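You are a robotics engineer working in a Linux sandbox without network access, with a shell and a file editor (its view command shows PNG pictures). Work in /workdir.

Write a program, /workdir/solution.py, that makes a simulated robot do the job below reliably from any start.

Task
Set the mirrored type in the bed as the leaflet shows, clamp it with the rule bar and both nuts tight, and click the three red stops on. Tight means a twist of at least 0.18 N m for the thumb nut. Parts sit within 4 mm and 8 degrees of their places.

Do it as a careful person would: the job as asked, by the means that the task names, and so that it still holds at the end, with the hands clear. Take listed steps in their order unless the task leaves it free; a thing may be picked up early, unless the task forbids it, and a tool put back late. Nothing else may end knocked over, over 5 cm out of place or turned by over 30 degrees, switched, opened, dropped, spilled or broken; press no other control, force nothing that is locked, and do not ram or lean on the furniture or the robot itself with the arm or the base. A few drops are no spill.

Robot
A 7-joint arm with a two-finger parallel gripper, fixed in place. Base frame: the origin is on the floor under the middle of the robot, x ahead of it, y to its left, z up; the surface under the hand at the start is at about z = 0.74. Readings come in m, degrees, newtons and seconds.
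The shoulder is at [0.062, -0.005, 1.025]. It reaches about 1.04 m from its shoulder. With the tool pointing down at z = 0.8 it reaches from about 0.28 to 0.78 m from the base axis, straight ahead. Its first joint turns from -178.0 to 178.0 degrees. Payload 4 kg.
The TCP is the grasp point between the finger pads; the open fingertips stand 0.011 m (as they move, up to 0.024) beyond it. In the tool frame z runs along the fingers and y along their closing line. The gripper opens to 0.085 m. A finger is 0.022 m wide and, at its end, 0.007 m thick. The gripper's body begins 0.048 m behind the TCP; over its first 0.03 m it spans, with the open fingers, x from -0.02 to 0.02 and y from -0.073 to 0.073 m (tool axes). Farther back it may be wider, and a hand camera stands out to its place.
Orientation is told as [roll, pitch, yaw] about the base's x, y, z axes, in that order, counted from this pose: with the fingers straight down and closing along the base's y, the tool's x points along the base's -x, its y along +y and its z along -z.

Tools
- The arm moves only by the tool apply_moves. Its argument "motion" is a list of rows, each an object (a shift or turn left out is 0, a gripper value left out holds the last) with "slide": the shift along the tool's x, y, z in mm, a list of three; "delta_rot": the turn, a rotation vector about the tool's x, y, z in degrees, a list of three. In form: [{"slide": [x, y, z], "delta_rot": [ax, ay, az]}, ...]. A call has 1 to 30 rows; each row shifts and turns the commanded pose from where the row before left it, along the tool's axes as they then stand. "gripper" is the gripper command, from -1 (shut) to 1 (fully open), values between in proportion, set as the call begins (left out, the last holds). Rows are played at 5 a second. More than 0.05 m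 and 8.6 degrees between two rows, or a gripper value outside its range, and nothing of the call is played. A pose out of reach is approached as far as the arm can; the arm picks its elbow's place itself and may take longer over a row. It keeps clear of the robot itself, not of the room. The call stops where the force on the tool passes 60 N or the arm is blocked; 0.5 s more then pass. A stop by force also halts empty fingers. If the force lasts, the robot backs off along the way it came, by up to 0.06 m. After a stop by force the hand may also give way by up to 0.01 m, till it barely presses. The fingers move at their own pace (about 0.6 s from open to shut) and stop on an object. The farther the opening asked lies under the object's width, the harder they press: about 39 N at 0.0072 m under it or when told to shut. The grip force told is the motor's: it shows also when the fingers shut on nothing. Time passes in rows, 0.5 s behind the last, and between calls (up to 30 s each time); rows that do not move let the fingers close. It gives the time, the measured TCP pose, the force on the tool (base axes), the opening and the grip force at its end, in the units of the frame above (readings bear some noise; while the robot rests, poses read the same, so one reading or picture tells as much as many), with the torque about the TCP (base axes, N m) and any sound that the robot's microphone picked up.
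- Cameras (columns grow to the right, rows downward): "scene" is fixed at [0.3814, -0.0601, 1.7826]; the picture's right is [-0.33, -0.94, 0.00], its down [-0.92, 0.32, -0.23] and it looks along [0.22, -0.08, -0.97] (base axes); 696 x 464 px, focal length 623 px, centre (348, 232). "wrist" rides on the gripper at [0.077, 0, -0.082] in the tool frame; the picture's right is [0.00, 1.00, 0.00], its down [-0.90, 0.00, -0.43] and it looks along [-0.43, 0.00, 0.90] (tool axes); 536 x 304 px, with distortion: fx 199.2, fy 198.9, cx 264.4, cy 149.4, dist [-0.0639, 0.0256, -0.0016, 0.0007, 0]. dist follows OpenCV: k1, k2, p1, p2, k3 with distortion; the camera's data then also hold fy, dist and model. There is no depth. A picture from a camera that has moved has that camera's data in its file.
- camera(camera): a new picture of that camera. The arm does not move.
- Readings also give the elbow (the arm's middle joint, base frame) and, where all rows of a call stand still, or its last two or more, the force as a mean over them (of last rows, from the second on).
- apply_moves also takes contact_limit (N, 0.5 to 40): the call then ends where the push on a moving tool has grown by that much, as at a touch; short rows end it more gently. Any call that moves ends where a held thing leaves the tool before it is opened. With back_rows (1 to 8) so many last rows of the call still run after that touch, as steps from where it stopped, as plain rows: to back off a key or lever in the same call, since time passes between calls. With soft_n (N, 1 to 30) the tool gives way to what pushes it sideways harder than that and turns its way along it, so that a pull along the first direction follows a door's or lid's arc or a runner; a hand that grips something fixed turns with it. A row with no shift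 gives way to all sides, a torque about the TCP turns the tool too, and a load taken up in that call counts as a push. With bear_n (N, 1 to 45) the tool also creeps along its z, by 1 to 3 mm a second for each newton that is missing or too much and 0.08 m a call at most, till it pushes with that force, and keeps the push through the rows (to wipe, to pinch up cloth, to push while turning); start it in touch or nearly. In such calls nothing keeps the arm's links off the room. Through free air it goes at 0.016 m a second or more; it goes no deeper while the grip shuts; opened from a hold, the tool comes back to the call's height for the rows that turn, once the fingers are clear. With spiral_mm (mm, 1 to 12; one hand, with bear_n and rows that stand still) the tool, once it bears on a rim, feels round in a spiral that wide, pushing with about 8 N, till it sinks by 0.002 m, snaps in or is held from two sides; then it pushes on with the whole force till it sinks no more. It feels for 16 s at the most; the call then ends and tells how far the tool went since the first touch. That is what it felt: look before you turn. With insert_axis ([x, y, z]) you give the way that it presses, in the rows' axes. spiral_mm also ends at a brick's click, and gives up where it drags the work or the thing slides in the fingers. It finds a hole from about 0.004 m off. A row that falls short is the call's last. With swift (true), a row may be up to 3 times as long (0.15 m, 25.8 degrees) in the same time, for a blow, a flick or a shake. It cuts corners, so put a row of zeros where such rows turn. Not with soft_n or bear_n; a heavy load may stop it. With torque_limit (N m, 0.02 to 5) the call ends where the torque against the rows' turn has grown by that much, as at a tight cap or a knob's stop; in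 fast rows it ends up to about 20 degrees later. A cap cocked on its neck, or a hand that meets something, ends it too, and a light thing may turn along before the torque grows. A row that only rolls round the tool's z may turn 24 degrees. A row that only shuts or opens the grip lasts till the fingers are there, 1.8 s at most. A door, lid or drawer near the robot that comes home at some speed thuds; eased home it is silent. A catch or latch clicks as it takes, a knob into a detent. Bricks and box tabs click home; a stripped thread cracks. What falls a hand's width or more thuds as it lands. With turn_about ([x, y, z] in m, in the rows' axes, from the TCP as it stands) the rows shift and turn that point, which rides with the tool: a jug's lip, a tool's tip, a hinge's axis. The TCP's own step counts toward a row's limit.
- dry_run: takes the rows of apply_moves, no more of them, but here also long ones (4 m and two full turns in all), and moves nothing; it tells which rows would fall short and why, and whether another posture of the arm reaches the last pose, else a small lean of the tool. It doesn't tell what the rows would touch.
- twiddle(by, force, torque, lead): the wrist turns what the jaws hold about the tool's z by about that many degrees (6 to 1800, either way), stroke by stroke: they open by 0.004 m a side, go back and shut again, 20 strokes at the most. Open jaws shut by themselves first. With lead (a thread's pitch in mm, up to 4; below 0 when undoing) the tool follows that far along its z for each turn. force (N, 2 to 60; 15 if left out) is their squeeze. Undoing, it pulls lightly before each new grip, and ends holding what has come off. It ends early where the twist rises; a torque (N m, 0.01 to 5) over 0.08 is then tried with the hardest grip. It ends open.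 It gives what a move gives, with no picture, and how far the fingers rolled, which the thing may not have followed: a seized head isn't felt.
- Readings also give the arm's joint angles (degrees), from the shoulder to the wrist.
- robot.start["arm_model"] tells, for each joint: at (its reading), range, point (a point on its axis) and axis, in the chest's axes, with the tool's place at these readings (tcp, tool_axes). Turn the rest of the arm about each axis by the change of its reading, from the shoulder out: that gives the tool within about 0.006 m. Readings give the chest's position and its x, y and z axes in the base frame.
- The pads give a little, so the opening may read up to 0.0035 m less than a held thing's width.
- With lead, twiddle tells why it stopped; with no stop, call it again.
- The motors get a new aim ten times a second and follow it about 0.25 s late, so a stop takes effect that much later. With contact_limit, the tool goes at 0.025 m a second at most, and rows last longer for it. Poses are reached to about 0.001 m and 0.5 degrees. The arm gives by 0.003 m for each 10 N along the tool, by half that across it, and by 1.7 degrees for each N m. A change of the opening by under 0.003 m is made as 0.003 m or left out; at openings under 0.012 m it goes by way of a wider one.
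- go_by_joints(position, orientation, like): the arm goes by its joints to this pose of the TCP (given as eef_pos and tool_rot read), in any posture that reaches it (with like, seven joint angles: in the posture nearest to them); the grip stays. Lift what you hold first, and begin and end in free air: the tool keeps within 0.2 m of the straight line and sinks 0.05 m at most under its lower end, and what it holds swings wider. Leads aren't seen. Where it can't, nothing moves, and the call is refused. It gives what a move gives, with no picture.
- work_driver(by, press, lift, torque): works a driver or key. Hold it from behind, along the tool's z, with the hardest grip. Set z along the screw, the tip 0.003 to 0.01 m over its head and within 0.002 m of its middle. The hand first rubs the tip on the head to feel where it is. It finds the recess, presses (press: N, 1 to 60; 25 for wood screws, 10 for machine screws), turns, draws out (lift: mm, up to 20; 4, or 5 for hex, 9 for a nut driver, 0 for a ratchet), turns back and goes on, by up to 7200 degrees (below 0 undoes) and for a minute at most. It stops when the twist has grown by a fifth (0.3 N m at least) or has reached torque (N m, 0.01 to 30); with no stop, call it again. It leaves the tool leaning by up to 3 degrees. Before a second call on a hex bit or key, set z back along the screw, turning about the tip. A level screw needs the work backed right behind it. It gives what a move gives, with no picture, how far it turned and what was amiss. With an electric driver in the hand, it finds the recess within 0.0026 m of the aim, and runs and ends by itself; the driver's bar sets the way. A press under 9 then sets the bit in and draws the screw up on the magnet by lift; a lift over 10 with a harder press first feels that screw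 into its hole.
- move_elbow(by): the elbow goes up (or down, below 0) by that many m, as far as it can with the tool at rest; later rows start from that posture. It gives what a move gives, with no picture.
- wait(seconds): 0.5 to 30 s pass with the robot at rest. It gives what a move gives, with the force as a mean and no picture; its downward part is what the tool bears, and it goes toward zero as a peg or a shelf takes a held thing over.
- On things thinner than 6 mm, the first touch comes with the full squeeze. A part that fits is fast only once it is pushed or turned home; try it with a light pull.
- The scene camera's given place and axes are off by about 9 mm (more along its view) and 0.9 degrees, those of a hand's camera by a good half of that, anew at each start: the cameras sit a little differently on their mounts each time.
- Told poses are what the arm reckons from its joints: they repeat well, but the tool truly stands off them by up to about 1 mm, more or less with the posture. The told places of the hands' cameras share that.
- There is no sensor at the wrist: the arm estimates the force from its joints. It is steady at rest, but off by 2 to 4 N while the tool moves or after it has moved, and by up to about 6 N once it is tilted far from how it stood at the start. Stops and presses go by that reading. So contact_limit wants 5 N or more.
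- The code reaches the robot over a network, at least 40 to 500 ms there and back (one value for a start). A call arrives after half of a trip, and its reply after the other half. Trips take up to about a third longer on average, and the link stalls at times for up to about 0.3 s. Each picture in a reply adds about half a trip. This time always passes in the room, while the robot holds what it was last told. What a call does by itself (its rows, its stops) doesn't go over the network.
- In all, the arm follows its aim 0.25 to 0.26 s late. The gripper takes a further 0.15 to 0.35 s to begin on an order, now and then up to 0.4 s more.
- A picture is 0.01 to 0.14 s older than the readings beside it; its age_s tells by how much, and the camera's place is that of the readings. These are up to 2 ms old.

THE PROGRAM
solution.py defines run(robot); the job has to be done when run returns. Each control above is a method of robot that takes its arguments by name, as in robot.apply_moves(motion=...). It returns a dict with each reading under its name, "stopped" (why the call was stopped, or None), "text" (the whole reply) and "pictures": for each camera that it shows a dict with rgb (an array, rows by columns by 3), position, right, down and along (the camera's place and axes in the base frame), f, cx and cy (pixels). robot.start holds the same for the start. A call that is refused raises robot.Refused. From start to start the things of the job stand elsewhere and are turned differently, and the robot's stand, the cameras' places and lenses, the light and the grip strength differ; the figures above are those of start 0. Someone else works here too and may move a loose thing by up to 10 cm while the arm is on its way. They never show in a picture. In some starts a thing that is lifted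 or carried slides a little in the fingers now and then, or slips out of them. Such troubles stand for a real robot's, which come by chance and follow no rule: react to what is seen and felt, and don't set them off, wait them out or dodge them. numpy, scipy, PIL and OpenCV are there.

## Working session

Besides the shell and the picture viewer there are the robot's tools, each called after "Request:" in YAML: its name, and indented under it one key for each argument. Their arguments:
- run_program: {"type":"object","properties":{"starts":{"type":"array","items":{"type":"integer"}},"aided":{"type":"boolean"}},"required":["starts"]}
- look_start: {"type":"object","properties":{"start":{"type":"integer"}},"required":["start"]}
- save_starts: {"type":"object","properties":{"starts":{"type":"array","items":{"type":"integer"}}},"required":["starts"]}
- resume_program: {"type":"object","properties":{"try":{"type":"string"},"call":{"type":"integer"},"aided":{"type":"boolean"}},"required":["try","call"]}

Start 0 reads:
time_s: 0.0
eef_pos: [0.4702, -0.1265, 1.0349]
tool_rot: [0.0, 0.0, 0.0]
ft_force: [0.0, 0.0, 0.0]
wrist_torque: [0.0, 0.0, 0.0]
grip_width: 0.0852
grip_force: 0.0
joint angles: [18.1, 21.6, 51.0, 89.0, -17.0, 77.5, -145.4]
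elbow: [0.214, 0.0421, 1.4141]
chest position: [0.0001, -0.0001, 1.0247]
chest axes: [[1.0, 0.0, 0.0], [0.0, 1.0, 0.0], [0.0, 0.0, 1.0]]
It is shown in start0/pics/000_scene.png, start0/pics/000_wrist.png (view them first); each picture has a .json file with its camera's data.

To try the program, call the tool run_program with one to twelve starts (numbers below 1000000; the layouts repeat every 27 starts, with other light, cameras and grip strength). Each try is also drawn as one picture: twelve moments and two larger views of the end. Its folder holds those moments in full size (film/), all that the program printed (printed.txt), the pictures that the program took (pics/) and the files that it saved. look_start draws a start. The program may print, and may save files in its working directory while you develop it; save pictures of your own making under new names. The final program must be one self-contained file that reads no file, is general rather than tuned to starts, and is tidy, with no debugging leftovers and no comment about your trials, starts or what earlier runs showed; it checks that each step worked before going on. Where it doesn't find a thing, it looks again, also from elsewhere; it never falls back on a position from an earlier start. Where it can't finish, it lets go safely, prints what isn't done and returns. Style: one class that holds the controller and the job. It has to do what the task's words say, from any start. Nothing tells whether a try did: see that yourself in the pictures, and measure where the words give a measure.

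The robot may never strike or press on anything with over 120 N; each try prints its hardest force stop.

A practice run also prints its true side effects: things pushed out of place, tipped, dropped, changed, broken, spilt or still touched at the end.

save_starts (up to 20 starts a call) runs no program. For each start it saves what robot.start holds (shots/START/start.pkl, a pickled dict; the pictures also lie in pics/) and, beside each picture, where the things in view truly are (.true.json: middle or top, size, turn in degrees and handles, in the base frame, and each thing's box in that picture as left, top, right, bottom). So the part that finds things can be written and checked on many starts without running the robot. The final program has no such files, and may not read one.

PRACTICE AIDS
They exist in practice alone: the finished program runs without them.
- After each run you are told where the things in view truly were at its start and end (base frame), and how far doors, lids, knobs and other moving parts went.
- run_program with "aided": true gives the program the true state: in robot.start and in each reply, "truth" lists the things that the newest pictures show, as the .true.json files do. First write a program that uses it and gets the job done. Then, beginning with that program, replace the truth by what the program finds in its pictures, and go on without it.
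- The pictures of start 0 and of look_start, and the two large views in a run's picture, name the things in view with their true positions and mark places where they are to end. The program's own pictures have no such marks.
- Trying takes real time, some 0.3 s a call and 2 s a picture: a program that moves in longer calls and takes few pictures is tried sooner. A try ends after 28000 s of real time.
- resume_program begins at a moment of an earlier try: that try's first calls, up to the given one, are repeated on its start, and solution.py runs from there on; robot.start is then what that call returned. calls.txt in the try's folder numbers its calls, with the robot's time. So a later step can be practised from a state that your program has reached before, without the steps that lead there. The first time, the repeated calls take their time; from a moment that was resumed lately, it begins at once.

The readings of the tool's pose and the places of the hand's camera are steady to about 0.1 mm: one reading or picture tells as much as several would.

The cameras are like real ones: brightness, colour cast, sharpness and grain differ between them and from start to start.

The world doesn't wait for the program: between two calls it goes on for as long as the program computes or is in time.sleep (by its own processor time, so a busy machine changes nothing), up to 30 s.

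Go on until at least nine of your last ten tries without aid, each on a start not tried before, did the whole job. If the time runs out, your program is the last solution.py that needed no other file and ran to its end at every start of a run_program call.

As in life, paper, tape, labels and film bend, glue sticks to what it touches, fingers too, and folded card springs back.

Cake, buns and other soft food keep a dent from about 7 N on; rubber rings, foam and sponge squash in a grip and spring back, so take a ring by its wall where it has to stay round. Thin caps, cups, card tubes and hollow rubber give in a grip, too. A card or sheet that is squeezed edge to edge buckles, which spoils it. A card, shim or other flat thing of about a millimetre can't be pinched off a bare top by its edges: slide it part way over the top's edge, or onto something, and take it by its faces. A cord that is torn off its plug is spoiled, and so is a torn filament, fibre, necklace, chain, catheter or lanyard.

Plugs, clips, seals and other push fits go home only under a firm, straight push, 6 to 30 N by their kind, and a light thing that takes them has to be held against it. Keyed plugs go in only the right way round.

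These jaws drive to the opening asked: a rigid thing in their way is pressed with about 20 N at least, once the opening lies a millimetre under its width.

```bash
cd /workdir; ls -laR . | head -50; cat start0/pics/*.json; nproc; free -g; python3 -c "import cv2, numpy, scipy; print(cv2.__version__, numpy.__version__, scipy.__version__)"
```

```text
.:
total 16
drwxr-xr-x  4 agent agent 4096 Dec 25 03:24 .
drwxr-xr-x 22 root  root  4096 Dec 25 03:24 ..
drwxr-xr-x  2 agent agent 4096 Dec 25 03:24 pics
drwxr-xr-x  3 agent agent 4096 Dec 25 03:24 start0

./pics:
total 8
drwxr-xr-x 2 agent agent 4096 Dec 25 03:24 .
drwxr-xr-x 4 agent agent 4096 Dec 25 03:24 ..

./start0:
total 12
drwxr-xr-x 3 agent agent 4096 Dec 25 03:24 .
drwxr-xr-x 4 agent agent 4096 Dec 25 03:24 ..
drwxr-xr-x 2 agent agent 4096 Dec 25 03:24 pics

./start0/pics:
total 704
drwxr-xr-x 2 agent agent   4096 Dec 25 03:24 .
drwxr-xr-x 3 agent agent   4096 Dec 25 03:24 ..
-rw-r--r-- 1 agent agent    197 Jan  1  1970 000_scene.json
-rw-r--r-- 1 agent agent 474918 Jan  1  1970 000_scene.png
-rw-r--r-- 1 agent agent    274 Jan  1  1970 000_wrist.json
-rw-r--r-- 1 agent agent 225489 Jan  1  1970 000_wrist.png
{"position": [0.3814, -0.0601, 1.7826], "right": [-0.3316, -0.9434, 0.0], "down": [-0.917, 0.3223, -0.235], "along": [0.2217, -0.0779, -0.972], "f": 623.0, "cx": 348.0, "cy": 232.0, "age_s": 0.052}{"position": [0.394, -0.1256, 1.117], "right": [-0.0016, 1.0, -0.0005], "down": [0.9033, 0.0016, 0.4291], "along": [0.4291, 0.0003, -0.9033], "f": 199.2, "cx": 264.4, "cy": 149.4, "fy": 198.9, "dist": [-0.0639, 0.0256, -0.0016, 0.0007, 0], "model": "radial", "age_s": 0.031}2
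               total        used        free      shared  buff/cache   available
Mem:               3           0           3           0           0           3
Swap:              0           0           0
4.12.0 2.3.5 1.16.1
```

View /workdir/start0/pics/000_scene.png

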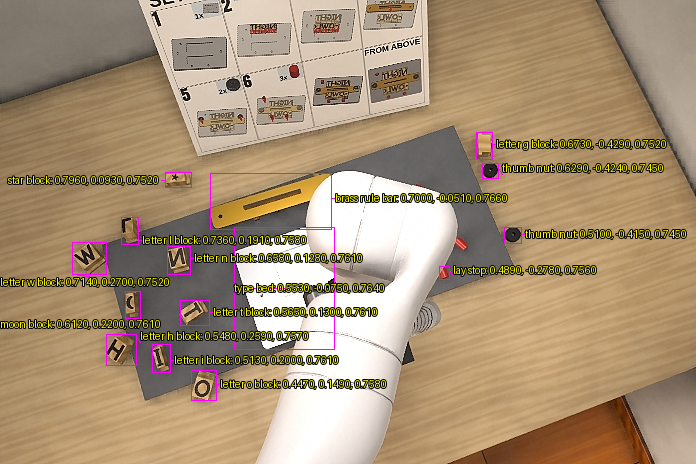

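View /workdir/start0/pics/000_wrist.png

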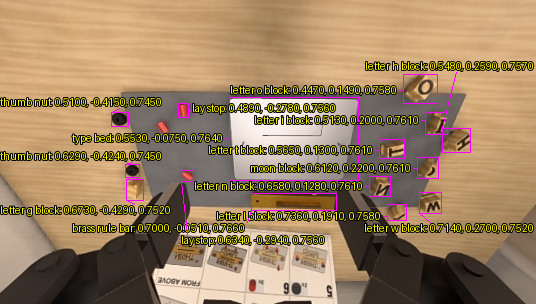

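Request:
save_starts:
  starts: [0,1,2,3,4,5,6,7,8,9,10,11,12,13,14,15,16,17,18,19]

```text
shots/0: start.pkl, pics/000_scene.true.json, pics/000_wrist.true.json
shots/1: start.pkl, pics/000_scene.true.json, pics/000_wrist.true.json
shots/2: start.pkl, pics/000_scene.true.json, pics/000_wrist.true.json
shots/3: start.pkl, pics/000_scene.true.json, pics/000_wrist.true.json
shots/4: start.pkl, pics/000_scene.true.json, pics/000_wrist.true.json
shots/5: start.pkl, pics/000_scene.true.json, pics/000_wrist.true.json
shots/6: start.pkl, pics/000_scene.true.json, pics/000_wrist.true.json
shots/7: start.pkl, pics/000_scene.true.json, pics/000_wrist.true.json
shots/8: start.pkl, pics/000_scene.true.json, pics/000_wrist.true.json
shots/9: start.pkl, pics/000_scene.true.json, pics/000_wrist.true.json
shots/10: start.pkl, pics/000_scene.true.json, pics/000_wrist.true.json
shots/11: start.pkl, pics/000_scene.true.json, pics/000_wrist.true.json
shots/12: start.pkl, pics/000_scene.true.json, pics/000_wrist.true.json
shots/13: start.pkl, pics/000_scene.true.json, pics/000_wrist.true.json
shots/14: start.pkl, pics/000_scene.true.json, pics/000_wrist.true.json
shots/15: start.pkl, pics/000_scene.true.json, pics/000_wrist.true.json
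shots/16: start.pkl, pics/000_scene.true.json, pics/000_wrist.true.json
shots/17: start.pkl, pics/000_scene.true.json, pics/000_wrist.true.json
shots/18: start.pkl, pics/000_scene.true.json, pics/000_wrist.true.json
shots/19: start.pkl, pics/000_scene.true.json, pics/000_wrist.true.json
```

Request:
look_start:
  start: 1

```text
time_s: 0.0
eef_pos: [0.4595, 0.0085, 1.0283]
tool_rot: [0.0, 0.0, 0.1]
ft_force: [0.0, 0.0, 0.0]
wrist_torque: [0.0, 0.0, 0.0]
grip_width: 0.0851
grip_force: 0.1
joint angles: [-43.0, 26.0, -65.1, 92.5, 24.1, 77.1, 154.7]
elbow: [0.185, -0.129, 1.4049]
chest position: [-0.0, -0.0001, 1.025]
chest axes: [[1.0, 0.0004, 0.0], [-0.0004, 1.0, 0.0], [0.0, 0.0, 1.0]]
pictures: runs/002_start1/pics/000_scene.png, runs/002_start1/pics/000_wrist.png
```

```bash
cd /workdir; ls -R shots/0 runs; cat shots/0/pics/000_scene.true.json; echo; cat shots/0/pics/000_wrist.true.json; python3 -c "
import pickle
d=pickle.load(open('shots/0/start.pkl','rb'))
for k,v in d.items():
    if k=='pictures':
        for c,p in v.items(): print(c,{a:(b if a!='rgb' else b.shape) for a,b in p.items()})
    else: print(k,v)
"
```

```text
runs:
002_start1

runs/002_start1:
pics

runs/002_start1/pics:
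000_scene.json
000_scene.png
000_wrist.json
000_wrist.png

shots/0:
pics
start.pkl

shots/0/pics:
000_scene.json
000_scene.png
000_scene.true.json
000_wrist.json
000_wrist.png
000_wrist.true.json
{"time_s": 0.0, "things": [{"name": "type bed", "centre": [0.553, -0.075, 0.764], "size": [0.23, 0.17, 0.03], "yaw": -90.0, "tilt": 0, "foot_top_z": [0.749, 0.779], "box": [234, 227, 334, 349]}, {"name": "letter n block", "centre": [0.658, 0.128, 0.761], "size": [0.026, 0.042, 0.023], "yaw": -95.0, "tilt": 0, "foot_top_z": [0.749, 0.772], "box": [167, 246, 190, 274]}, {"name": "letter i block", "centre": [0.513, 0.2, 0.761], "size": [0.013, 0.042, 0.023], "yaw": -90.0, "tilt": 0, "foot_top_z": [0.749, 0.772], "box": [152, 344, 170, 372]}, {"name": "letter g block", "centre": [0.673, -0.429, 0.752], "size": [0.024, 0.042, 0.023], "yaw": 68.0, "tilt": 90, "foot_top_z": [0.74, 0.764], "box": [476, 132, 492, 159]}, {"name": "letter h block", "centre": [0.548, 0.259, 0.757], "size": [0.025, 0.042, 0.023], "yaw": -144.0, "tilt": 15, "foot_top_z": [0.74, 0.775], "box": [106, 334, 136, 365]}, {"name": "letter t block", "centre": [0.565, 0.13, 0.761], "size": [0.022, 0.042, 0.023], "yaw": -166.0, "tilt": 0, "foot_top_z": [0.749, 0.772], "box": [180, 300, 209, 325]}, {"name": "star block", "centre": [0.796, 0.093, 0.752], "size": [0.016, 0.042, 0.023], "yaw": 166.0, "tilt": 0, "foot_top_z": [0.74, 0.763], "box": [165, 172, 191, 187]}, {"name": "letter o block", "centre": [0.447, 0.149, 0.758], "size": [0.027, 0.042, 0.023], "yaw": 55.0, "tilt": 16, "foot_top_z": [0.74, 0.776], "box": [191, 370, 216, 400]}, {"name": "letter w block", "centre": [0.714, 0.27, 0.752], "size": [0.034, 0.042, 0.023], "yaw": -69.0, "tilt": 0, "foot_top_z": [0.74, 0.763], "box": [72, 242, 106, 274]}, {"name": "letter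 l block", "centre": [0.736, 0.191, 0.758], "size": [0.019, 0.042, 0.023], "yaw": 87.0, "tilt": 21, "foot_top_z": [0.74, 0.777], "box": [121, 217, 138, 244]}, {"name": "moon block", "centre": [0.612, 0.22, 0.761], "size": [0.014, 0.042, 0.023], "yaw": 80.0, "tilt": 0, "foot_top_z": [0.749, 0.772], "box": [125, 291, 140, 318]}, {"name": "brass rule bar", "centre": [0.7, -0.051, 0.766], "size": [0.214, 0.038, 0.017], "yaw": 88.0, "tilt": 0, "foot_top_z": [0.757, 0.774], "box": [210, 173, 331, 229]}, {"name": "thumb nut", "centre": [0.51, -0.415, 0.745], "size": [0.025, 0.025, 0.011], "yaw": 35.0, "tilt": 0, "foot_top_z": [0.74, 0.751], "box": [504, 227, 521, 243]}, {"name": "thumb nut", "centre": [0.629, -0.424, 0.745], "size": [0.025, 0.025, 0.011], "yaw": -3.0, "tilt": 0, "foot_top_z": [0.74, 0.751], "box": [482, 163, 498, 178]}, {"name": "lay stop", "centre": [0.634, -0.294, 0.756], "size": [0.014, 0.014, 0.021], "yaw": 135.0, "tilt": 90, "foot_top_z": [0.748, 0.764]}, {"name": "lay stop", "centre": [0.489, -0.278, 0.756], "size": [0.014, 0.014, 0.021], "yaw": 88.0, "tilt": 89, "foot_top_z": [0.746, 0.766], "box": [439, 266, 449, 279]}]}
{"time_s": 0.0, "things": [{"name": "type bed", "centre": [0.553, -0.075, 0.764], "size": [0.23, 0.17, 0.03], "yaw": -90.0, "tilt": 0, "foot_top_z": [0.749, 0.779], "box": [229, 97, 358, 180]}, {"name": "letter n block", "centre": [0.658, 0.128, 0.761], "size": [0.026, 0.042, 0.023], "yaw": -95.0, "tilt": 0, "foot_top_z": [0.749, 0.772], "box": [369, 176, 390, 196]}, {"name": "letter i block", "centre": [0.513, 0.2, 0.761], "size": [0.013, 0.042, 0.023], "yaw": -90.0, "tilt": 0, "foot_top_z": [0.749, 0.772], "box": [425, 112, 447, 134]}, {"name": "letter g block", "centre": [0.673, -0.429, 0.752], "size": [0.024, 0.042, 0.023], "yaw": 68.0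, "tilt": 90, "foot_top_z": [0.74, 0.764], "box": [126, 179, 143, 200]}, {"name": "letter h block", "centre": [0.548, 0.259, 0.757], "size": [0.025, 0.042, 0.023], "yaw": -144.0, "tilt": 15, "foot_top_z": [0.74, 0.775], "box": [442, 128, 470, 152]}, {"name": "letter t block", "centre": [0.565, 0.13, 0.761], "size": [0.022, 0.042, 0.023], "yaw": -166.0, "tilt": 0, "foot_top_z": [0.749, 0.772], "box": [379, 139, 404, 158]}, {"name": "star block", "centre": [0.796, 0.093, 0.752], "size": [0.016, 0.042, 0.023], "yaw": 166.0, "tilt": 0, "foot_top_z": [0.74, 0.763]}, {"name": "letter o block", "centre": [0.447, 0.149, 0.758], "size": [0.027, 0.042, 0.023], "yaw": 55.0, "tilt": 16, "foot_top_z": [0.74, 0.776], "box": [403, 74, 437, 103]}, {"name": "letter w block", "centre": [0.714, 0.27, 0.752], "size": [0.034, 0.042, 0.023], "yaw": -69.0, "tilt": 0, "foot_top_z": [0.74, 0.763], "box": [419, 192, 441, 213]}, {"name": "letter l block", "centre": [0.736, 0.191, 0.758], "size": [0.019, 0.042, 0.023], "yaw": 87.0, "tilt": 21, "foot_top_z": [0.74, 0.777], "box": [387, 204, 406, 220]}, {"name": "moon block", "centre": [0.612, 0.22, 0.761], "size": [0.014, 0.042, 0.023], "yaw": 80.0, "tilt": 0, "foot_top_z": [0.749, 0.772], "box": [417, 157, 438, 178]}, {"name": "brass rule bar", "centre": [0.7, -0.051, 0.766], "size": [0.214, 0.038, 0.017], "yaw": 88.0, "tilt": 0, "foot_top_z": [0.757, 0.774], "box": [251, 193, 336, 210]}, {"name": "thumb nut", "centre": [0.51, -0.415, 0.745], "size": [0.025, 0.025, 0.011], "yaw": 35.0, "tilt": 0, "foot_top_z": [0.74, 0.751], "box": [111, 112, 128, 126]}, {"name": "thumb nut", "centre": [0.629, -0.424, 0.745], "size": [0.025, 0.025, 0.011], "yaw": -3.0, "tilt": 0, "foot_top_z": [0.74, 0.751], "box": [125, 164, 139, 177]}, {"name": "lay stop", "centre":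 [0.634, -0.294, 0.756], "size": [0.014, 0.014, 0.021], "yaw": 135.0, "tilt": 90, "foot_top_z": [0.748, 0.764], "box": [181, 170, 193, 181]}, {"name": "lay stop", "centre": [0.489, -0.278, 0.756], "size": [0.014, 0.014, 0.021], "yaw": 88.0, "tilt": 89, "foot_top_z": [0.746, 0.766], "box": [178, 103, 188, 117]}]}stopped None
text time_s: 0.0
eef_pos: [0.4702, -0.1265, 1.0349]
tool_rot: [0.0, 0.0, 0.0]
ft_force: [0.0, 0.0, 0.0]
wrist_torque: [0.0, 0.0, 0.0]
grip_width: 0.0852
grip_force: 0.0
joint angles: [18.1, 21.6, 51.0, 89.0, -17.0, 77.5, -145.4]
elbow: [0.214, 0.0421, 1.4141]
chest position: [0.0001, -0.0001, 1.0247]
chest axes: [[1.0, 0.0, 0.0], [0.0, 1.0, 0.0], [0.0, 0.0, 1.0]]
time_s 0.0
eef_pos [0.4702, -0.1265, 1.0349]
tool_rot [0.0, 0.0, 0.0]
ft_force [0.0, 0.0, 0.0]
wrist_torque [0.0, 0.0, 0.0]
grip_width 0.0852
grip_force 0.0
joint angles [18.1, 21.6, 51.0, 89.0, -17.0, 77.5, -145.4]
elbow [0.214, 0.0421, 1.4141]
chest position [0.0001, -0.0001, 1.0247]
chest axes [[1.0, 0.0, 0.0], [0.0, 1.0, 0.0], [0.0, 0.0, 1.0]]
scene {'position': array([ 0.3814, -0.0601,  1.7826]), 'right': array([-0.3316, -0.9434,  0.    ]), 'down': array([-0.917 ,  0.3223, -0.235 ]), 'along': array([ 0.2217, -0.0779, -0.972 ]), 'f': 623.0, 'cx': 348.0, 'cy': 232.0, 'age_s': 0.052, 'rgb': (464, 696, 3)}
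wrist {'position': array([ 0.394 , -0.1256,  1.117 ]), 'right': array([-1.6e-03,  1.0e+00, -5.0e-04]), 'down': array([0.9033, 0.0016, 0.4291]), 'along': array([ 4.291e-01,  3.000e-04, -9.033e-01]), 'f': 199.2, 'cx': 264.4, 'cy': 149.4, 'fy': 198.9, 'dist': array([-0.0639,  0.0256, -0.0016,  0.0007,  0.    ]), 'model': 'radial', 'age_s': 0.031, 'rgb': (304, 536, 3)}
arm_model {'at': [18.12, 21.63, 50.95, 89.02, -17.03, 77.51, -145.43], 'range': [[-175.0, 175.0], [-126.0, 126.0], [-175.0, 175.0], [2.0, 145.0], [-175.0, 175.0], [-117.0, 117.0], [-175.0, 175.0]], 'point': [[0.06, 0.0, -0.1284], [0.0617, -0.0051, 0.0], [0.1374, 0.013, 0.1956], [0.2142, 0.0423, 0.3893], [0.3849, -0.0679, 0.3424], [0.4702, -0.1264, 0.3195], [0.4702, -0.1263, 0.152]], 'axis': [[0.0, 0.0, 1.0], [-0.311, 0.9504, 0.0], [-0.3504, -0.1146, -0.9296], [0.4902, 0.8232, -0.2863], [-0.804, 0.554, 0.2163], [0.5673, 0.8235, -0.0004], [0.0002, 0.0004, 1.0]], 'slides': [False, False, False, False, False, False, False], 'tcp': [0.4702, -0.1264, 0.01], 'tool_axes': [[-1.0, -0.0002, 0.0002], [-0.0002, 1.0, -0.0004], [-0.0002, -0.0004, -1.0]]}
```

View /workdir/runs/002_start1/pics/000_scene.png

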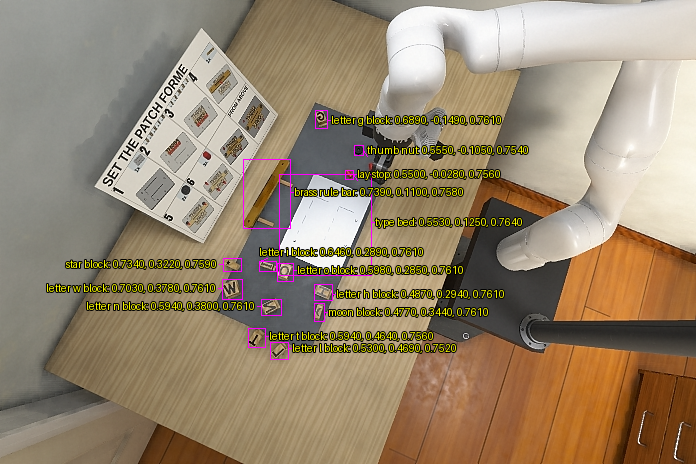

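Request:
save_starts:
  starts: [20,21,22,23,24,25,26,27,28,29,54]

```text
shots/20: start.pkl, pics/000_scene.true.json, pics/000_wrist.true.json
shots/21: start.pkl, pics/000_scene.true.json, pics/000_wrist.true.json
shots/22: start.pkl, pics/000_scene.true.json, pics/000_wrist.true.json
shots/23: start.pkl, pics/000_scene.true.json, pics/000_wrist.true.json
shots/24: start.pkl, pics/000_scene.true.json, pics/000_wrist.true.json
shots/25: start.pkl, pics/000_scene.true.json, pics/000_wrist.true.json
shots/26: start.pkl, pics/000_scene.true.json, pics/000_wrist.true.json
shots/27: start.pkl, pics/000_scene.true.json, pics/000_wrist.true.json
shots/28: start.pkl, pics/000_scene.true.json, pics/000_wrist.true.json
shots/29: start.pkl, pics/000_scene.true.json, pics/000_wrist.true.json
shots/54: start.pkl, pics/000_scene.true.json, pics/000_wrist.true.json
```

```bash
cd /workdir; mkdir -p dev; cat > dev/mont.py <<'E'
import pickle,numpy as np,cv2,sys
def load(s): return pickle.load(open(f'/workdir/shots/{s}/start.pkl','rb'))
for g in range(0,18,6):
    ims=[cv2.putText(load(s)['pictures']['scene']['rgb'][:,:,::-1].copy(),str(s),(5,25),0,1,(0,0,255),2) for s in range(g,g+6)]
    cv2.imwrite(f'/workdir/dev/m{g}.png',np.vstack([np.hstack(ims[i:i+2]) for i in (0,2,4)]))
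E
python3 dev/mont.py
```

```text
(no output)
```

View /workdir/dev/m0.png

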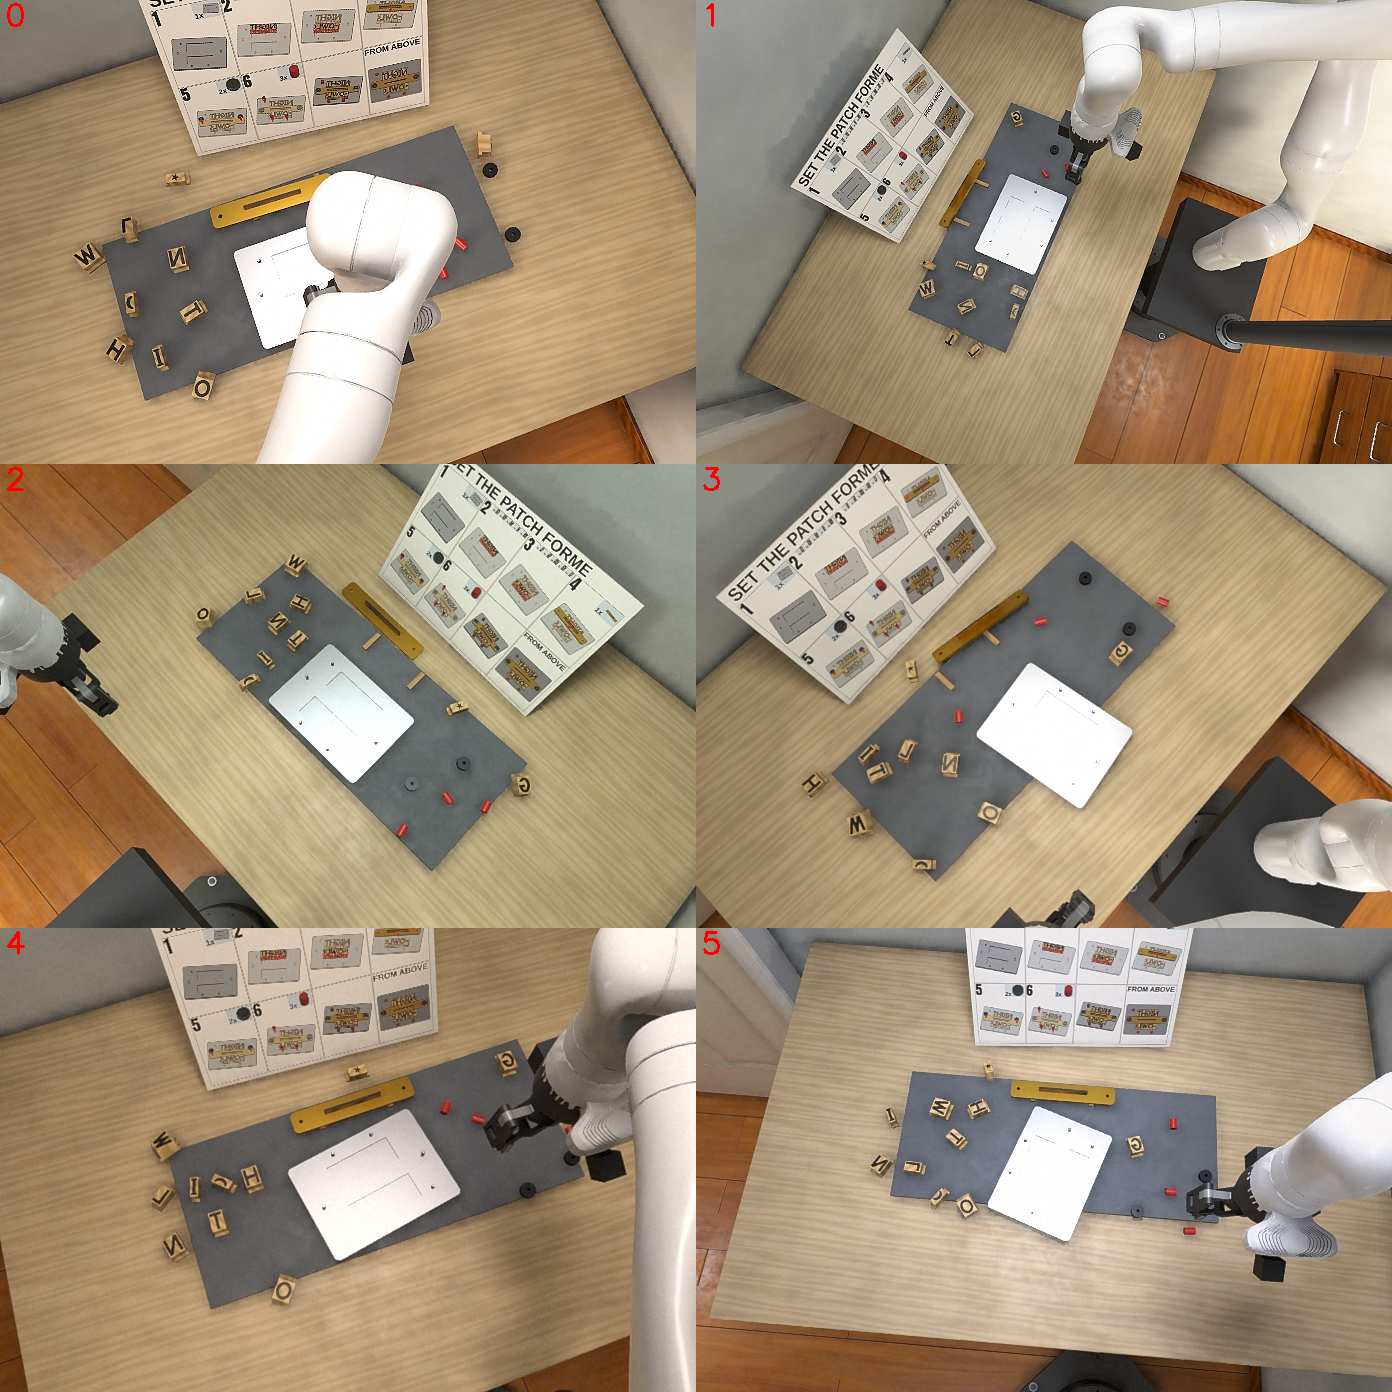

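```bash
cd /workdir; cat > dev/tab.py <<'E'
import json,pickle,collections
T=collections.defaultdict(list)
for s in list(range(30))+[54]:
    th={}
    for c in ('scene','wrist'):
        for t in json.load(open(f'shots/{s}/pics/000_{c}.true.json'))['things']:
            th[(t['name'],tuple(t['centre']))]=t
    d=pickle.load(open(f'shots/{s}/start.pkl','rb'))
    print(s,d['eef_pos'],d['tool_rot'],d['joint angles'],d['pictures']['scene']['position'],d['pictures']['scene']['f'],d['pictures']['wrist']['f'],d['pictures']['wrist']['rgb'].shape)
    for (n,c),t in th.items(): T[n].append((s,t))
for n in ('type bed','brass rule bar'):
    print(n)
    for s,t in T[n]: print('  ',s,t['centre'],t['size'],t['yaw'],t['tilt'],t['foot_top_z'])
print(list(T))
for n in T:
    print(n,len(T[n]),collections.Counter(t['tilt'] for s,t in T[n]).most_common(), set(tuple(t['size']) for s,t in T[n]))
E
python3 dev/tab.py
```

```text
0 [0.4702, -0.1265, 1.0349] [0.0, 0.0, 0.0] [18.1, 21.6, 51.0, 89.0, -17.0, 77.5, -145.4] [ 0.3814 -0.0601  1.7826] 623.0 199.2 (304, 536, 3)
1 [0.4595, 0.0085, 1.0283] [0.0, 0.0, 0.1] [-43.0, 26.0, -65.1, 92.5, 24.1, 77.1, 154.7] [0.405  0.3443 1.7584] 389.3 199.2 (304, 536, 3)
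2 [0.3237, 0.3386, 1.0389] [0.0, 0.0, 0.0] [50.3, 17.3, -2.2, 87.2, 0.7, 75.5, 127.5] [ 0.3899 -0.0931  1.7362] 539.2 199.2 (304, 536, 3)
3 [0.2891, 0.357, 1.0954] [0.0, 0.0, 0.0] [60.0, 15.2, 3.9, 79.4, -1.0, 85.4, 123.9] [0.3507 0.2792 1.7776] 574.8 199.2 (304, 536, 3)
4 [0.4732, -0.1161, 1.0716] [0.0, -0.1, 0.0] [9.2, 17.6, 35.0, 83.3, -10.1, 82.2, -154.0] [0.302  0.186  1.7428] 635.7 199.2 (304, 536, 3)
5 [0.4565, -0.06, 1.0483] [0.1, -0.1, -0.1] [118.4, -44.9, 80.7, 92.6, 44.3, 94.6, 143.1] [0.2911 0.189  1.7038] 506.4 199.2 (304, 536, 3)
6 [0.467, -0.2041, 1.0226] [-0.1, -0.1, 0.1] [-0.5, 23.7, 39.4, 85.5, -15.2, 76.1, -138.8] [0.3342 0.1595 1.7798] 483.5 199.2 (304, 536, 3)
7 [0.4229, 0.1816, 1.0589] [-0.1, -0.1, 0.3] [0.8, 16.6, -34.6, 87.6, 9.7, 78.7, 144.1] [ 0.3314 -0.0962  1.6868] 490.2 199.2 (304, 536, 3)
8 [0.3602, 0.2851, 1.0792] [0.0, 0.2, 0.1] [38.1, 14.5, -6.8, 83.6, 1.6, 82.1, 135.1] [0.3364 0.1305 1.7642] 567.6 199.2 (304, 536, 3)
9 [0.4464, -0.3183, 1.0546] [0.1, 0.0, -0.1] [-27.6, 27.1, 20.6, 70.6, -9.4, 84.0, -133.0] [0.3775 0.1776 1.8118] 550.5 199.2 (304, 536, 3)
10 [0.3332, -0.3169, 1.0844] [0.1, 0.0, 0.0] [-47.3, 14.6, 2.9, 82.3, -0.8, 83.2, -129.8] [ 0.3213 -0.0022  1.7507] 559.1 199.2 (304, 536, 3)
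11 [0.4594, -0.0083, 1.0715] [0.0, 0.0, 0.0] [126.0, -43.6, 79.4, 89.3, 43.2, 97.8, 136.8] [0.2704 0.2507 1.7304] 559.3 199.2 (304, 536, 3)
12 [0.4598, -0.0037, 1.0792] [0.0, 0.0, 0.0] [127.4, -44.8, 77.2, 88.0, 44.4, 100.4, 134.9] [0.2079 0.6804 1.5039] 576.1 199.2 (304, 536, 3)
13 [0.4538, -0.0253, 1.0419] [0.0, -0.2, -0.1] [122.1, -44.0, 81.1, 94.6, 43.5, 92.7, 138.1] [ 0.3419 -0.006   1.779 ] 501.8 199.2 (304, 536, 3)
14 [0.4666, 0.31, 1.0197] [0.0, 0.0, 0.0] [31.9, 29.4, -9.0, 72.6, 4.5, 78.4, 139.3] [ 0.3679 -0.1317  1.7216] 508.3 199.2 (304, 536, 3)
15 [0.4915, -0.2314, 1.0234] [-0.1, 0.0, 0.1] [-3.9, 28.8, 40.3, 78.2, -18.4, 79.6, -135.9] [0.3467 0.0279 1.7544] 607.9 199.2 (304, 536, 3)
16 [0.487, 0.2411, 1.0734] [0.0, 0.0, 0.0] [15.9, 26.7, -22.8, 68.9, 10.0, 86.3, 142.8] [ 0.3874 -0.063   1.7372] 532.0 199.2 (304, 536, 3)
17 [0.4451, 0.1166, 1.0597] [0.0, 0.0, 0.1] [-26.8, 24.3, -64.6, 87.6, 22.1, 82.0, 141.2] [0.2481 0.1313 2.1133] 637.4 199.2 (304, 536, 3)
18 [0.2973, 0.367, 1.0074] [0.0, 0.0, 0.0] [57.1, 19.5, 0.4, 89.9, -0.2, 70.6, 123.2] [0.3201 0.2202 1.7494] 609.0 199.2 (304, 536, 3)
19 [0.5075, -0.1935, 0.9951] [0.0, 0.0, -0.1] [-0.5, 29.1, 37.2, 82.3, -17.7, 74.5, -141.2] [0.3748 0.1028 1.7716] 606.4 199.2 (304, 536, 3)
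20 [0.486, 0.2417, 1.0361] [0.0, 0.0, 0.0] [14.3, 27.8, -25.1, 74.6, 11.6, 80.2, 141.2] [ 0.3985 -0.2793  1.7345] 432.0 199.2 (304, 536, 3)
21 [0.4272, -0.1698, 1.0759] [0.0, 0.0, 0.0] [-1.3, 13.5, 30.8, 87.0, -6.9, 81.3, -147.6] [ 0.2828 -0.0297  2.1243] 637.4 199.2 (304, 536, 3)
22 [0.4382, 0.3212, 1.045] [0.0, 0.0, 0.0] [37.9, 26.3, -3.8, 72.5, 1.7, 81.3, 138.5] [ 0.0441 -0.2717  1.4115] 637.4 199.2 (304, 536, 3)
23 [0.3529, 0.2748, 0.9942] [0.0, 0.0, 0.0] [37.0, 16.0, -7.8, 97.8, 2.3, 66.3, 134.6] [0.3262 0.0521 1.7104] 524.2 199.2 (304, 536, 3)
24 [0.4729, 0.2675, 1.0045] [0.0, 0.0, 0.0] [22.0, 28.1, -17.5, 78.6, 8.5, 74.6, 140.2] [0.325  0.0578 1.7535] 562.1 199.2 (304, 536, 3)
25 [0.4557, 0.0573, 1.0782] [0.1, 0.0, 0.0] [-34.9, 22.5, -62.9, 85.2, 19.9, 84.5, 151.9] [0.4021 0.4177 1.784 ] 462.9 199.2 (304, 536, 3)
26 [0.4204, 0.1944, 1.0543] [0.0, 0.0, 0.0] [3.1, 17.2, -34.0, 87.7, 9.8, 78.0, 142.1] [0.4312 0.2375 1.7441] 617.1 199.2 (304, 536, 3)
27 [0.4614, 0.1627, 1.0883] [0.0, 0.0, 0.0] [-5.2, 21.1, -40.6, 77.9, 13.6, 85.8, 145.6] [ 0.3011 -0.3346  1.7235] 416.6 199.2 (304, 536, 3)
28 [0.4748, -0.2647, 1.0321] [0.0, -0.1, 0.0] [-13.2, 27.4, 32.0, 76.4, -14.4, 80.1, -135.2] [0.2933 0.2853 1.7719] 440.0 199.2 (304, 536, 3)
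29 [0.5021, -0.2065, 1.0128] [0.1, 0.0, -0.1] [-0.9, 28.9, 39.8, 80.0, -18.5, 77.8, -139.0] [0.4298 0.2125 1.7635] 469.9 199.2 (304, 536, 3)
54 [0.4597, -0.0149, 1.029] [0.1, 0.0, 0.0] [126.5, -51.3, 76.0, 95.3, 49.7, 97.4, 130.5] [ 0.2531 -0.0609  2.1131] 637.4 199.2 (304, 536, 3)
type bed
   0 [0.553, -0.075, 0.764] [0.23, 0.17, 0.03] -90.0 0 [0.749, 0.779]
   1 [0.553, 0.125, 0.764] [0.23, 0.17, 0.03] -90.0 0 [0.749, 0.779]
   2 [0.603, 0.125, 0.764] [0.23, 0.17, 0.03] -90.0 0 [0.749, 0.779]
   3 [0.484, 0.119, 0.764] [0.23, 0.17, 0.03] 8.0 0 [0.749, 0.779]
   4 [0.562, 0.039, 0.764] [0.23, 0.17, 0.03] 100.0 0 [0.749, 0.779]
   5 [0.581, 0.186, 0.764] [0.23, 0.17, 0.03] 161.0 0 [0.749, 0.779]
   6 [0.461, 0.027, 0.764] [0.23, 0.17, 0.03] -114.0 0 [0.749, 0.779]
   7 [0.56, 0.031, 0.764] [0.23, 0.17, 0.03] 168.0 0 [0.749, 0.779]
   8 [0.553, 0.025, 0.764] [0.23, 0.17, 0.03] -90.0 0 [0.749, 0.779]
   9 [0.508, 0.159, 0.764] [0.23, 0.17, 0.03] -172.0 0 [0.749, 0.779]
   10 [0.534, -0.048, 0.764] [0.23, 0.17, 0.03] 1.0 0 [0.749, 0.779]
   11 [0.482, 0.078, 0.764] [0.23, 0.17, 0.03] 25.0 0 [0.749, 0.779]
   12 [0.553, 0.125, 0.764] [0.23, 0.17, 0.03] -90.0 0 [0.749, 0.779]
   13 [0.486, 0.01, 0.764] [0.23, 0.17, 0.03] 83.0 0 [0.749, 0.779]
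   14 [0.492, 0.134, 0.764] [0.23, 0.17, 0.03] 177.0 0 [0.749, 0.779]
   15 [0.517, 0.113, 0.764] [0.23, 0.17, 0.03] -16.0 0 [0.749, 0.779]
   16 [0.512, 0.125, 0.764] [0.23, 0.17, 0.03] 179.0 0 [0.749, 0.779]
   17 [0.459, 0.124, 0.764] [0.23, 0.17, 0.03] -39.0 0 [0.749, 0.779]
   18 [0.541, 0.115, 0.764] [0.23, 0.17, 0.03] 84.0 0 [0.749, 0.779]
   19 [0.553, 0.075, 0.764] [0.23, 0.17, 0.03] -90.0 0 [0.749, 0.779]
   20 [0.553, 0.025, 0.764] [0.23, 0.17, 0.03] -90.0 0 [0.749, 0.779]
   21 [0.603, -0.125, 0.764] [0.23, 0.17, 0.03] -90.0 0 [0.749, 0.779]
   22 [0.553, 0.225, 0.764] [0.23, 0.17, 0.03] -90.0 0 [0.749, 0.779]
   23 [0.57, -0.028, 0.764] [0.23, 0.17, 0.03] -86.0 0 [0.749, 0.779]
   24 [0.553, -0.075, 0.764] [0.23, 0.17, 0.03] -90.0 0 [0.749, 0.779]
   25 [0.484, 0.2, 0.764] [0.23, 0.17, 0.03] 16.0 0 [0.749, 0.779]
   26 [0.603, 0.075, 0.764] [0.23, 0.17, 0.03] -90.0 0 [0.749, 0.779]
   27 [0.553, -0.075, 0.764] [0.23, 0.17, 0.03] -90.0 0 [0.749, 0.779]
   28 [0.553, 0.125, 0.764] [0.23, 0.17, 0.03] -90.0 0 [0.749, 0.779]
   29 [0.603, 0.125, 0.764] [0.23, 0.17, 0.03] -90.0 0 [0.749, 0.779]
   54 [0.553, -0.075, 0.764] [0.23, 0.17, 0.03] -90.0 0 [0.749, 0.779]
brass rule bar
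   0 [0.7, -0.051, 0.766] [0.214, 0.038, 0.017] 88.0 0 [0.757, 0.774]
   1 [0.739, 0.11, 0.758] [0.214, 0.038, 0.017] -94.0 36 [0.74, 0.776]
   2 [0.805, 0.207, 0.749] [0.214, 0.038, 0.017] -92.0 0 [0.74, 0.757]
   3 [0.732, 0.062, 0.762] [0.214, 0.038, 0.017] -99.0 31 [0.74, 0.784]
   4 [0.701, 0.025, 0.766] [0.214, 0.038, 0.017] -90.0 0 [0.757, 0.774]
   5 [0.751, 0.175, 0.766] [0.214, 0.038, 0.017] -90.0 0 [0.757, 0.774]
   6 [0.768, 0.052, 0.749] [0.214, 0.038, 0.017] -100.0 0 [0.74, 0.757]
   7 [0.751, 0.025, 0.766] [0.214, 0.038, 0.017] -90.0 0 [0.757, 0.774]
   8 [0.729, -0.056, 0.763] [0.214, 0.038, 0.017] -60.0 9 [0.74, 0.787]
   9 [0.741, -0.002, 0.754] [0.214, 0.038, 0.017] 88.0 16 [0.74, 0.769]
   10 [0.775, 0.005, 0.764] [0.214, 0.038, 0.017] -111.0 22 [0.739, 0.789]
   11 [0.701, 0.075, 0.766] [0.214, 0.038, 0.017] -90.0 0 [0.757, 0.774]
   12 [0.701, 0.125, 0.766] [0.214, 0.038, 0.017] -90.0 0 [0.757, 0.774]
   13 [0.701, 0.025, 0.766] [0.214, 0.038, 0.017] -90.0 0 [0.757, 0.774]
   14 [0.747, -0.002, 0.755] [0.214, 0.038, 0.017] 75.0 8 [0.74, 0.77]
   15 [0.696, 0.069, 0.766] [0.214, 0.038, 0.017] 91.0 0 [0.757, 0.774]
   16 [0.703, -0.023, 0.764] [0.214, 0.038, 0.017] -74.0 3 [0.749, 0.779]
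   17 [0.719, 0.06, 0.766] [0.214, 0.038, 0.017] -80.0 4 [0.749, 0.782]
   18 [0.701, 0.125, 0.766] [0.214, 0.038, 0.017] -90.0 0 [0.757, 0.774]
   19 [0.756, 0.079, 0.749] [0.214, 0.038, 0.017] -92.0 0 [0.74, 0.757]
   20 [0.765, -0.094, 0.749] [0.214, 0.038, 0.017] -100.0 0 [0.74, 0.757]
   21 [0.768, -0.164, 0.766] [0.214, 0.038, 0.017] -92.0 0 [0.757, 0.774]
   22 [0.701, 0.225, 0.766] [0.214, 0.038, 0.017] -90.0 0 [0.757, 0.774]
   23 [0.807, 0.037, 0.766] [0.214, 0.038, 0.017] 110.0 0 [0.757, 0.774]
   24 [0.712, -0.217, 0.762] [0.214, 0.038, 0.017] -79.0 2 [0.749, 0.776]
   25 [0.675, 0.148, 0.764] [0.214, 0.038, 0.017] 98.0 21 [0.749, 0.779]
   26 [0.8, 0.076, 0.749] [0.214, 0.038, 0.017] -90.0 0 [0.74, 0.757]
   27 [0.7, -0.051, 0.766] [0.214, 0.038, 0.017] 88.0 0 [0.757, 0.774]
   28 [0.739, 0.11, 0.758] [0.214, 0.038, 0.017] -94.0 36 [0.74, 0.776]
   29 [0.805, 0.207, 0.749] [0.214, 0.038, 0.017] -92.0 0 [0.74, 0.757]
   54 [0.7, -0.051, 0.766] [0.214, 0.038, 0.017] 88.0 0 [0.757, 0.774]
['type bed', 'letter n block', 'letter i block', 'letter g block', 'letter h block', 'letter t block', 'star block', 'letter o block', 'letter w block', 'letter l block', 'moon block', 'brass rule bar', 'thumb nut', 'lay stop']
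type bed 31 [(0, 31)] {(0.23, 0.17, 0.03)}
letter n block 31 [(0, 25), (25, 2), (16, 1), (24, 1), (15, 1), (19, 1)] {(0.026, 0.042, 0.023)}
letter i block 31 [(0, 30), (25, 1)] {(0.013, 0.042, 0.023)}
letter g block 31 [(0, 23), (90, 4), (14, 2), (16, 1), (25, 1)] {(0.024, 0.042, 0.023)}
letter h block 31 [(0, 23), (15, 3), (90, 3), (20, 1), (22, 1)] {(0.025, 0.042, 0.023)}
letter t block 31 [(0, 24), (14, 3), (90, 2), (21, 1), (17, 1)] {(0.022, 0.042, 0.023)}
star block 31 [(0, 26), (23, 2), (17, 1), (90, 1), (15, 1)] {(0.016, 0.042, 0.023)}
letter o block 31 [(0, 20), (16, 4), (13, 2), (17, 1), (15, 1), (21, 1), (25, 1), (36, 1)] {(0.027, 0.042, 0.023)}
letter w block 31 [(0, 23), (16, 2), (14, 2), (24, 1), (22, 1), (17, 1), (11, 1)] {(0.034, 0.042, 0.023)}
letter l block 31 [(0, 26), (21, 3), (90, 2)] {(0.019, 0.042, 0.023)}
moon block 31 [(0, 23), (90, 4), (22, 1), (14, 1), (19, 1), (94, 1)] {(0.014, 0.042, 0.023)}
brass rule bar 31 [(0, 20), (36, 2), (31, 1), (9, 1), (16, 1), (22, 1), (8, 1), (3, 1), (4, 1), (2, 1), (21, 1)] {(0.214, 0.038, 0.017)}
thumb nut 62 [(0, 57), (31, 1), (47, 1), (25, 1), (37, 1), (33, 1)] {(0.025, 0.025, 0.011)}
lay stop 62 [(90, 41), (89, 21)] {(0.014, 0.014, 0.021)}
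```

```bash
cd /workdir; cat > dev/tab2.py <<'E'
import json,pickle,collections
for s in list(range(27)):
    th={}
    for c in ('scene','wrist'):
        for t in json.load(open(f'shots/{s}/pics/000_{c}.true.json'))['things']:
            th[(t['name'],tuple(t['centre']))]=t
    print(s,len(th),'; '.join(f"{n.replace('letter ','').replace(' block','')} t{t['tilt']} {c[0]},{c[1]}" for (n,c),t in th.items() if t['tilt']>5 and n!='lay stop'))
import numpy as np
P=collections.defaultdict(list)
for s in list(range(27)):
    for c in ('scene','wrist'):
        for t in json.load(open(f'shots/{s}/pics/000_{c}.true.json'))['things']:
            P[t['name']].append(t['centre']+[np.hypot(*t['centre'][:2])])
for n in P: print(n,np.min(P[n],0).round(3),np.max(P[n],0).round(3))
E
python3 dev/tab2.py
```

```text
0 16 g t90 0.673,-0.429; h t15 0.548,0.259; o t16 0.447,0.149; l t21 0.736,0.191
1 16 t t14 0.594,0.464; star t23 0.734,0.322; brass rule bar t36 0.739,0.11
2 16 g t14 0.735,-0.211; o t13 0.551,0.463
3 16 w t16 0.622,0.467; brass rule bar t31 0.732,0.062
4 16 o t16 0.447,0.23; w t24 0.739,0.343
5 16 star t17 0.791,0.334; o t17 0.498,0.341
6 16 l t90 0.591,0.368; thumb nut t31 0.606,-0.302
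7 16 moon t22 0.548,0.353
8 16 n t25 0.741,0.347; g t16 0.445,-0.217; o t15 0.523,0.359; moon t14 0.658,0.364; brass rule bar t9 0.729,-0.056
9 16 o t21 0.45,0.343; w t14 0.671,0.512; moon t90 0.43,0.425; brass rule bar t16 0.741,-0.002
10 16 h t90 0.478,0.185; w t22 0.785,0.233; moon t90 0.537,0.324; brass rule bar t22 0.775,0.005
11 16 n t16 0.445,0.239
12 16 h t90 0.547,0.47; thumb nut t47 0.452,-0.029
13 16 h t20 0.451,0.236
14 16 g t25 0.666,-0.169; moon t90 0.506,0.521; brass rule bar t8 0.747,-0.002; thumb nut t25 0.549,-0.155
15 16 t t90 0.575,0.475; w t17 0.699,0.466
16 16 o t25 0.743,0.37; w t11 0.672,0.417
17 16 n t24 0.745,0.371; w t16 0.714,0.458
18 16 h t90 0.759,0.428
19 16 g t90 0.695,-0.266; star t90 0.752,0.237; moon t19 0.447,0.336
20 16 n t15 0.668,0.361; t t21 0.493,0.351
21 16 moon t90 0.492,0.026; thumb nut t37 0.689,-0.45
22 16 n t19 0.574,0.564; i t25 0.452,0.44; t t90 0.431,0.381; l t90 0.495,0.574
23 16 h t22 0.551,0.219; o t36 0.666,0.36
24 16 star t15 0.744,0.123; w t14 0.557,0.259; moon t94 0.691,0.267; thumb nut t33 0.452,-0.329
25 16 n t25 0.504,0.56; t t14 0.568,0.562; brass rule bar t21 0.675,0.148
26 16 t t17 0.79,0.411
type bed [ 0.459 -0.125  0.764  0.462] [0.603 0.225 0.764 0.616]
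letter n block [0.445 0.063 0.752 0.505] [0.745 0.564 0.761 0.832]
letter i block [0.452 0.112 0.752 0.507] [0.717 0.523 0.761 0.859]
letter g block [ 0.445 -0.474  0.752  0.495] [0.735 0.074 0.761 0.798]
letter h block [0.451 0.185 0.752 0.509] [0.792 0.478 0.761 0.877]
letter t block [0.431 0.077 0.751 0.524] [0.79  0.562 0.761 0.891]
star block [ 0.679 -0.05   0.748  0.681] [0.897 0.445 0.761 0.903]
letter o block [0.447 0.04  0.752 0.471] [0.743 0.498 0.761 0.83 ]
letter w block [0.459 0.064 0.752 0.547] [0.785 0.565 0.761 0.929]
letter l block [0.461 0.175 0.749 0.53 ] [0.736 0.574 0.761 0.821]
moon block [0.43  0.026 0.747 0.493] [0.808 0.521 0.761 0.845]
brass rule bar [ 0.675 -0.217  0.749  0.691] [0.807 0.225 0.766 0.831]
thumb nut [ 0.452 -0.45   0.745  0.453] [0.756 0.014 0.754 0.823]
lay stop [ 0.42  -0.462  0.747  0.423] [0.725 0.215 0.756 0.77 ]
```

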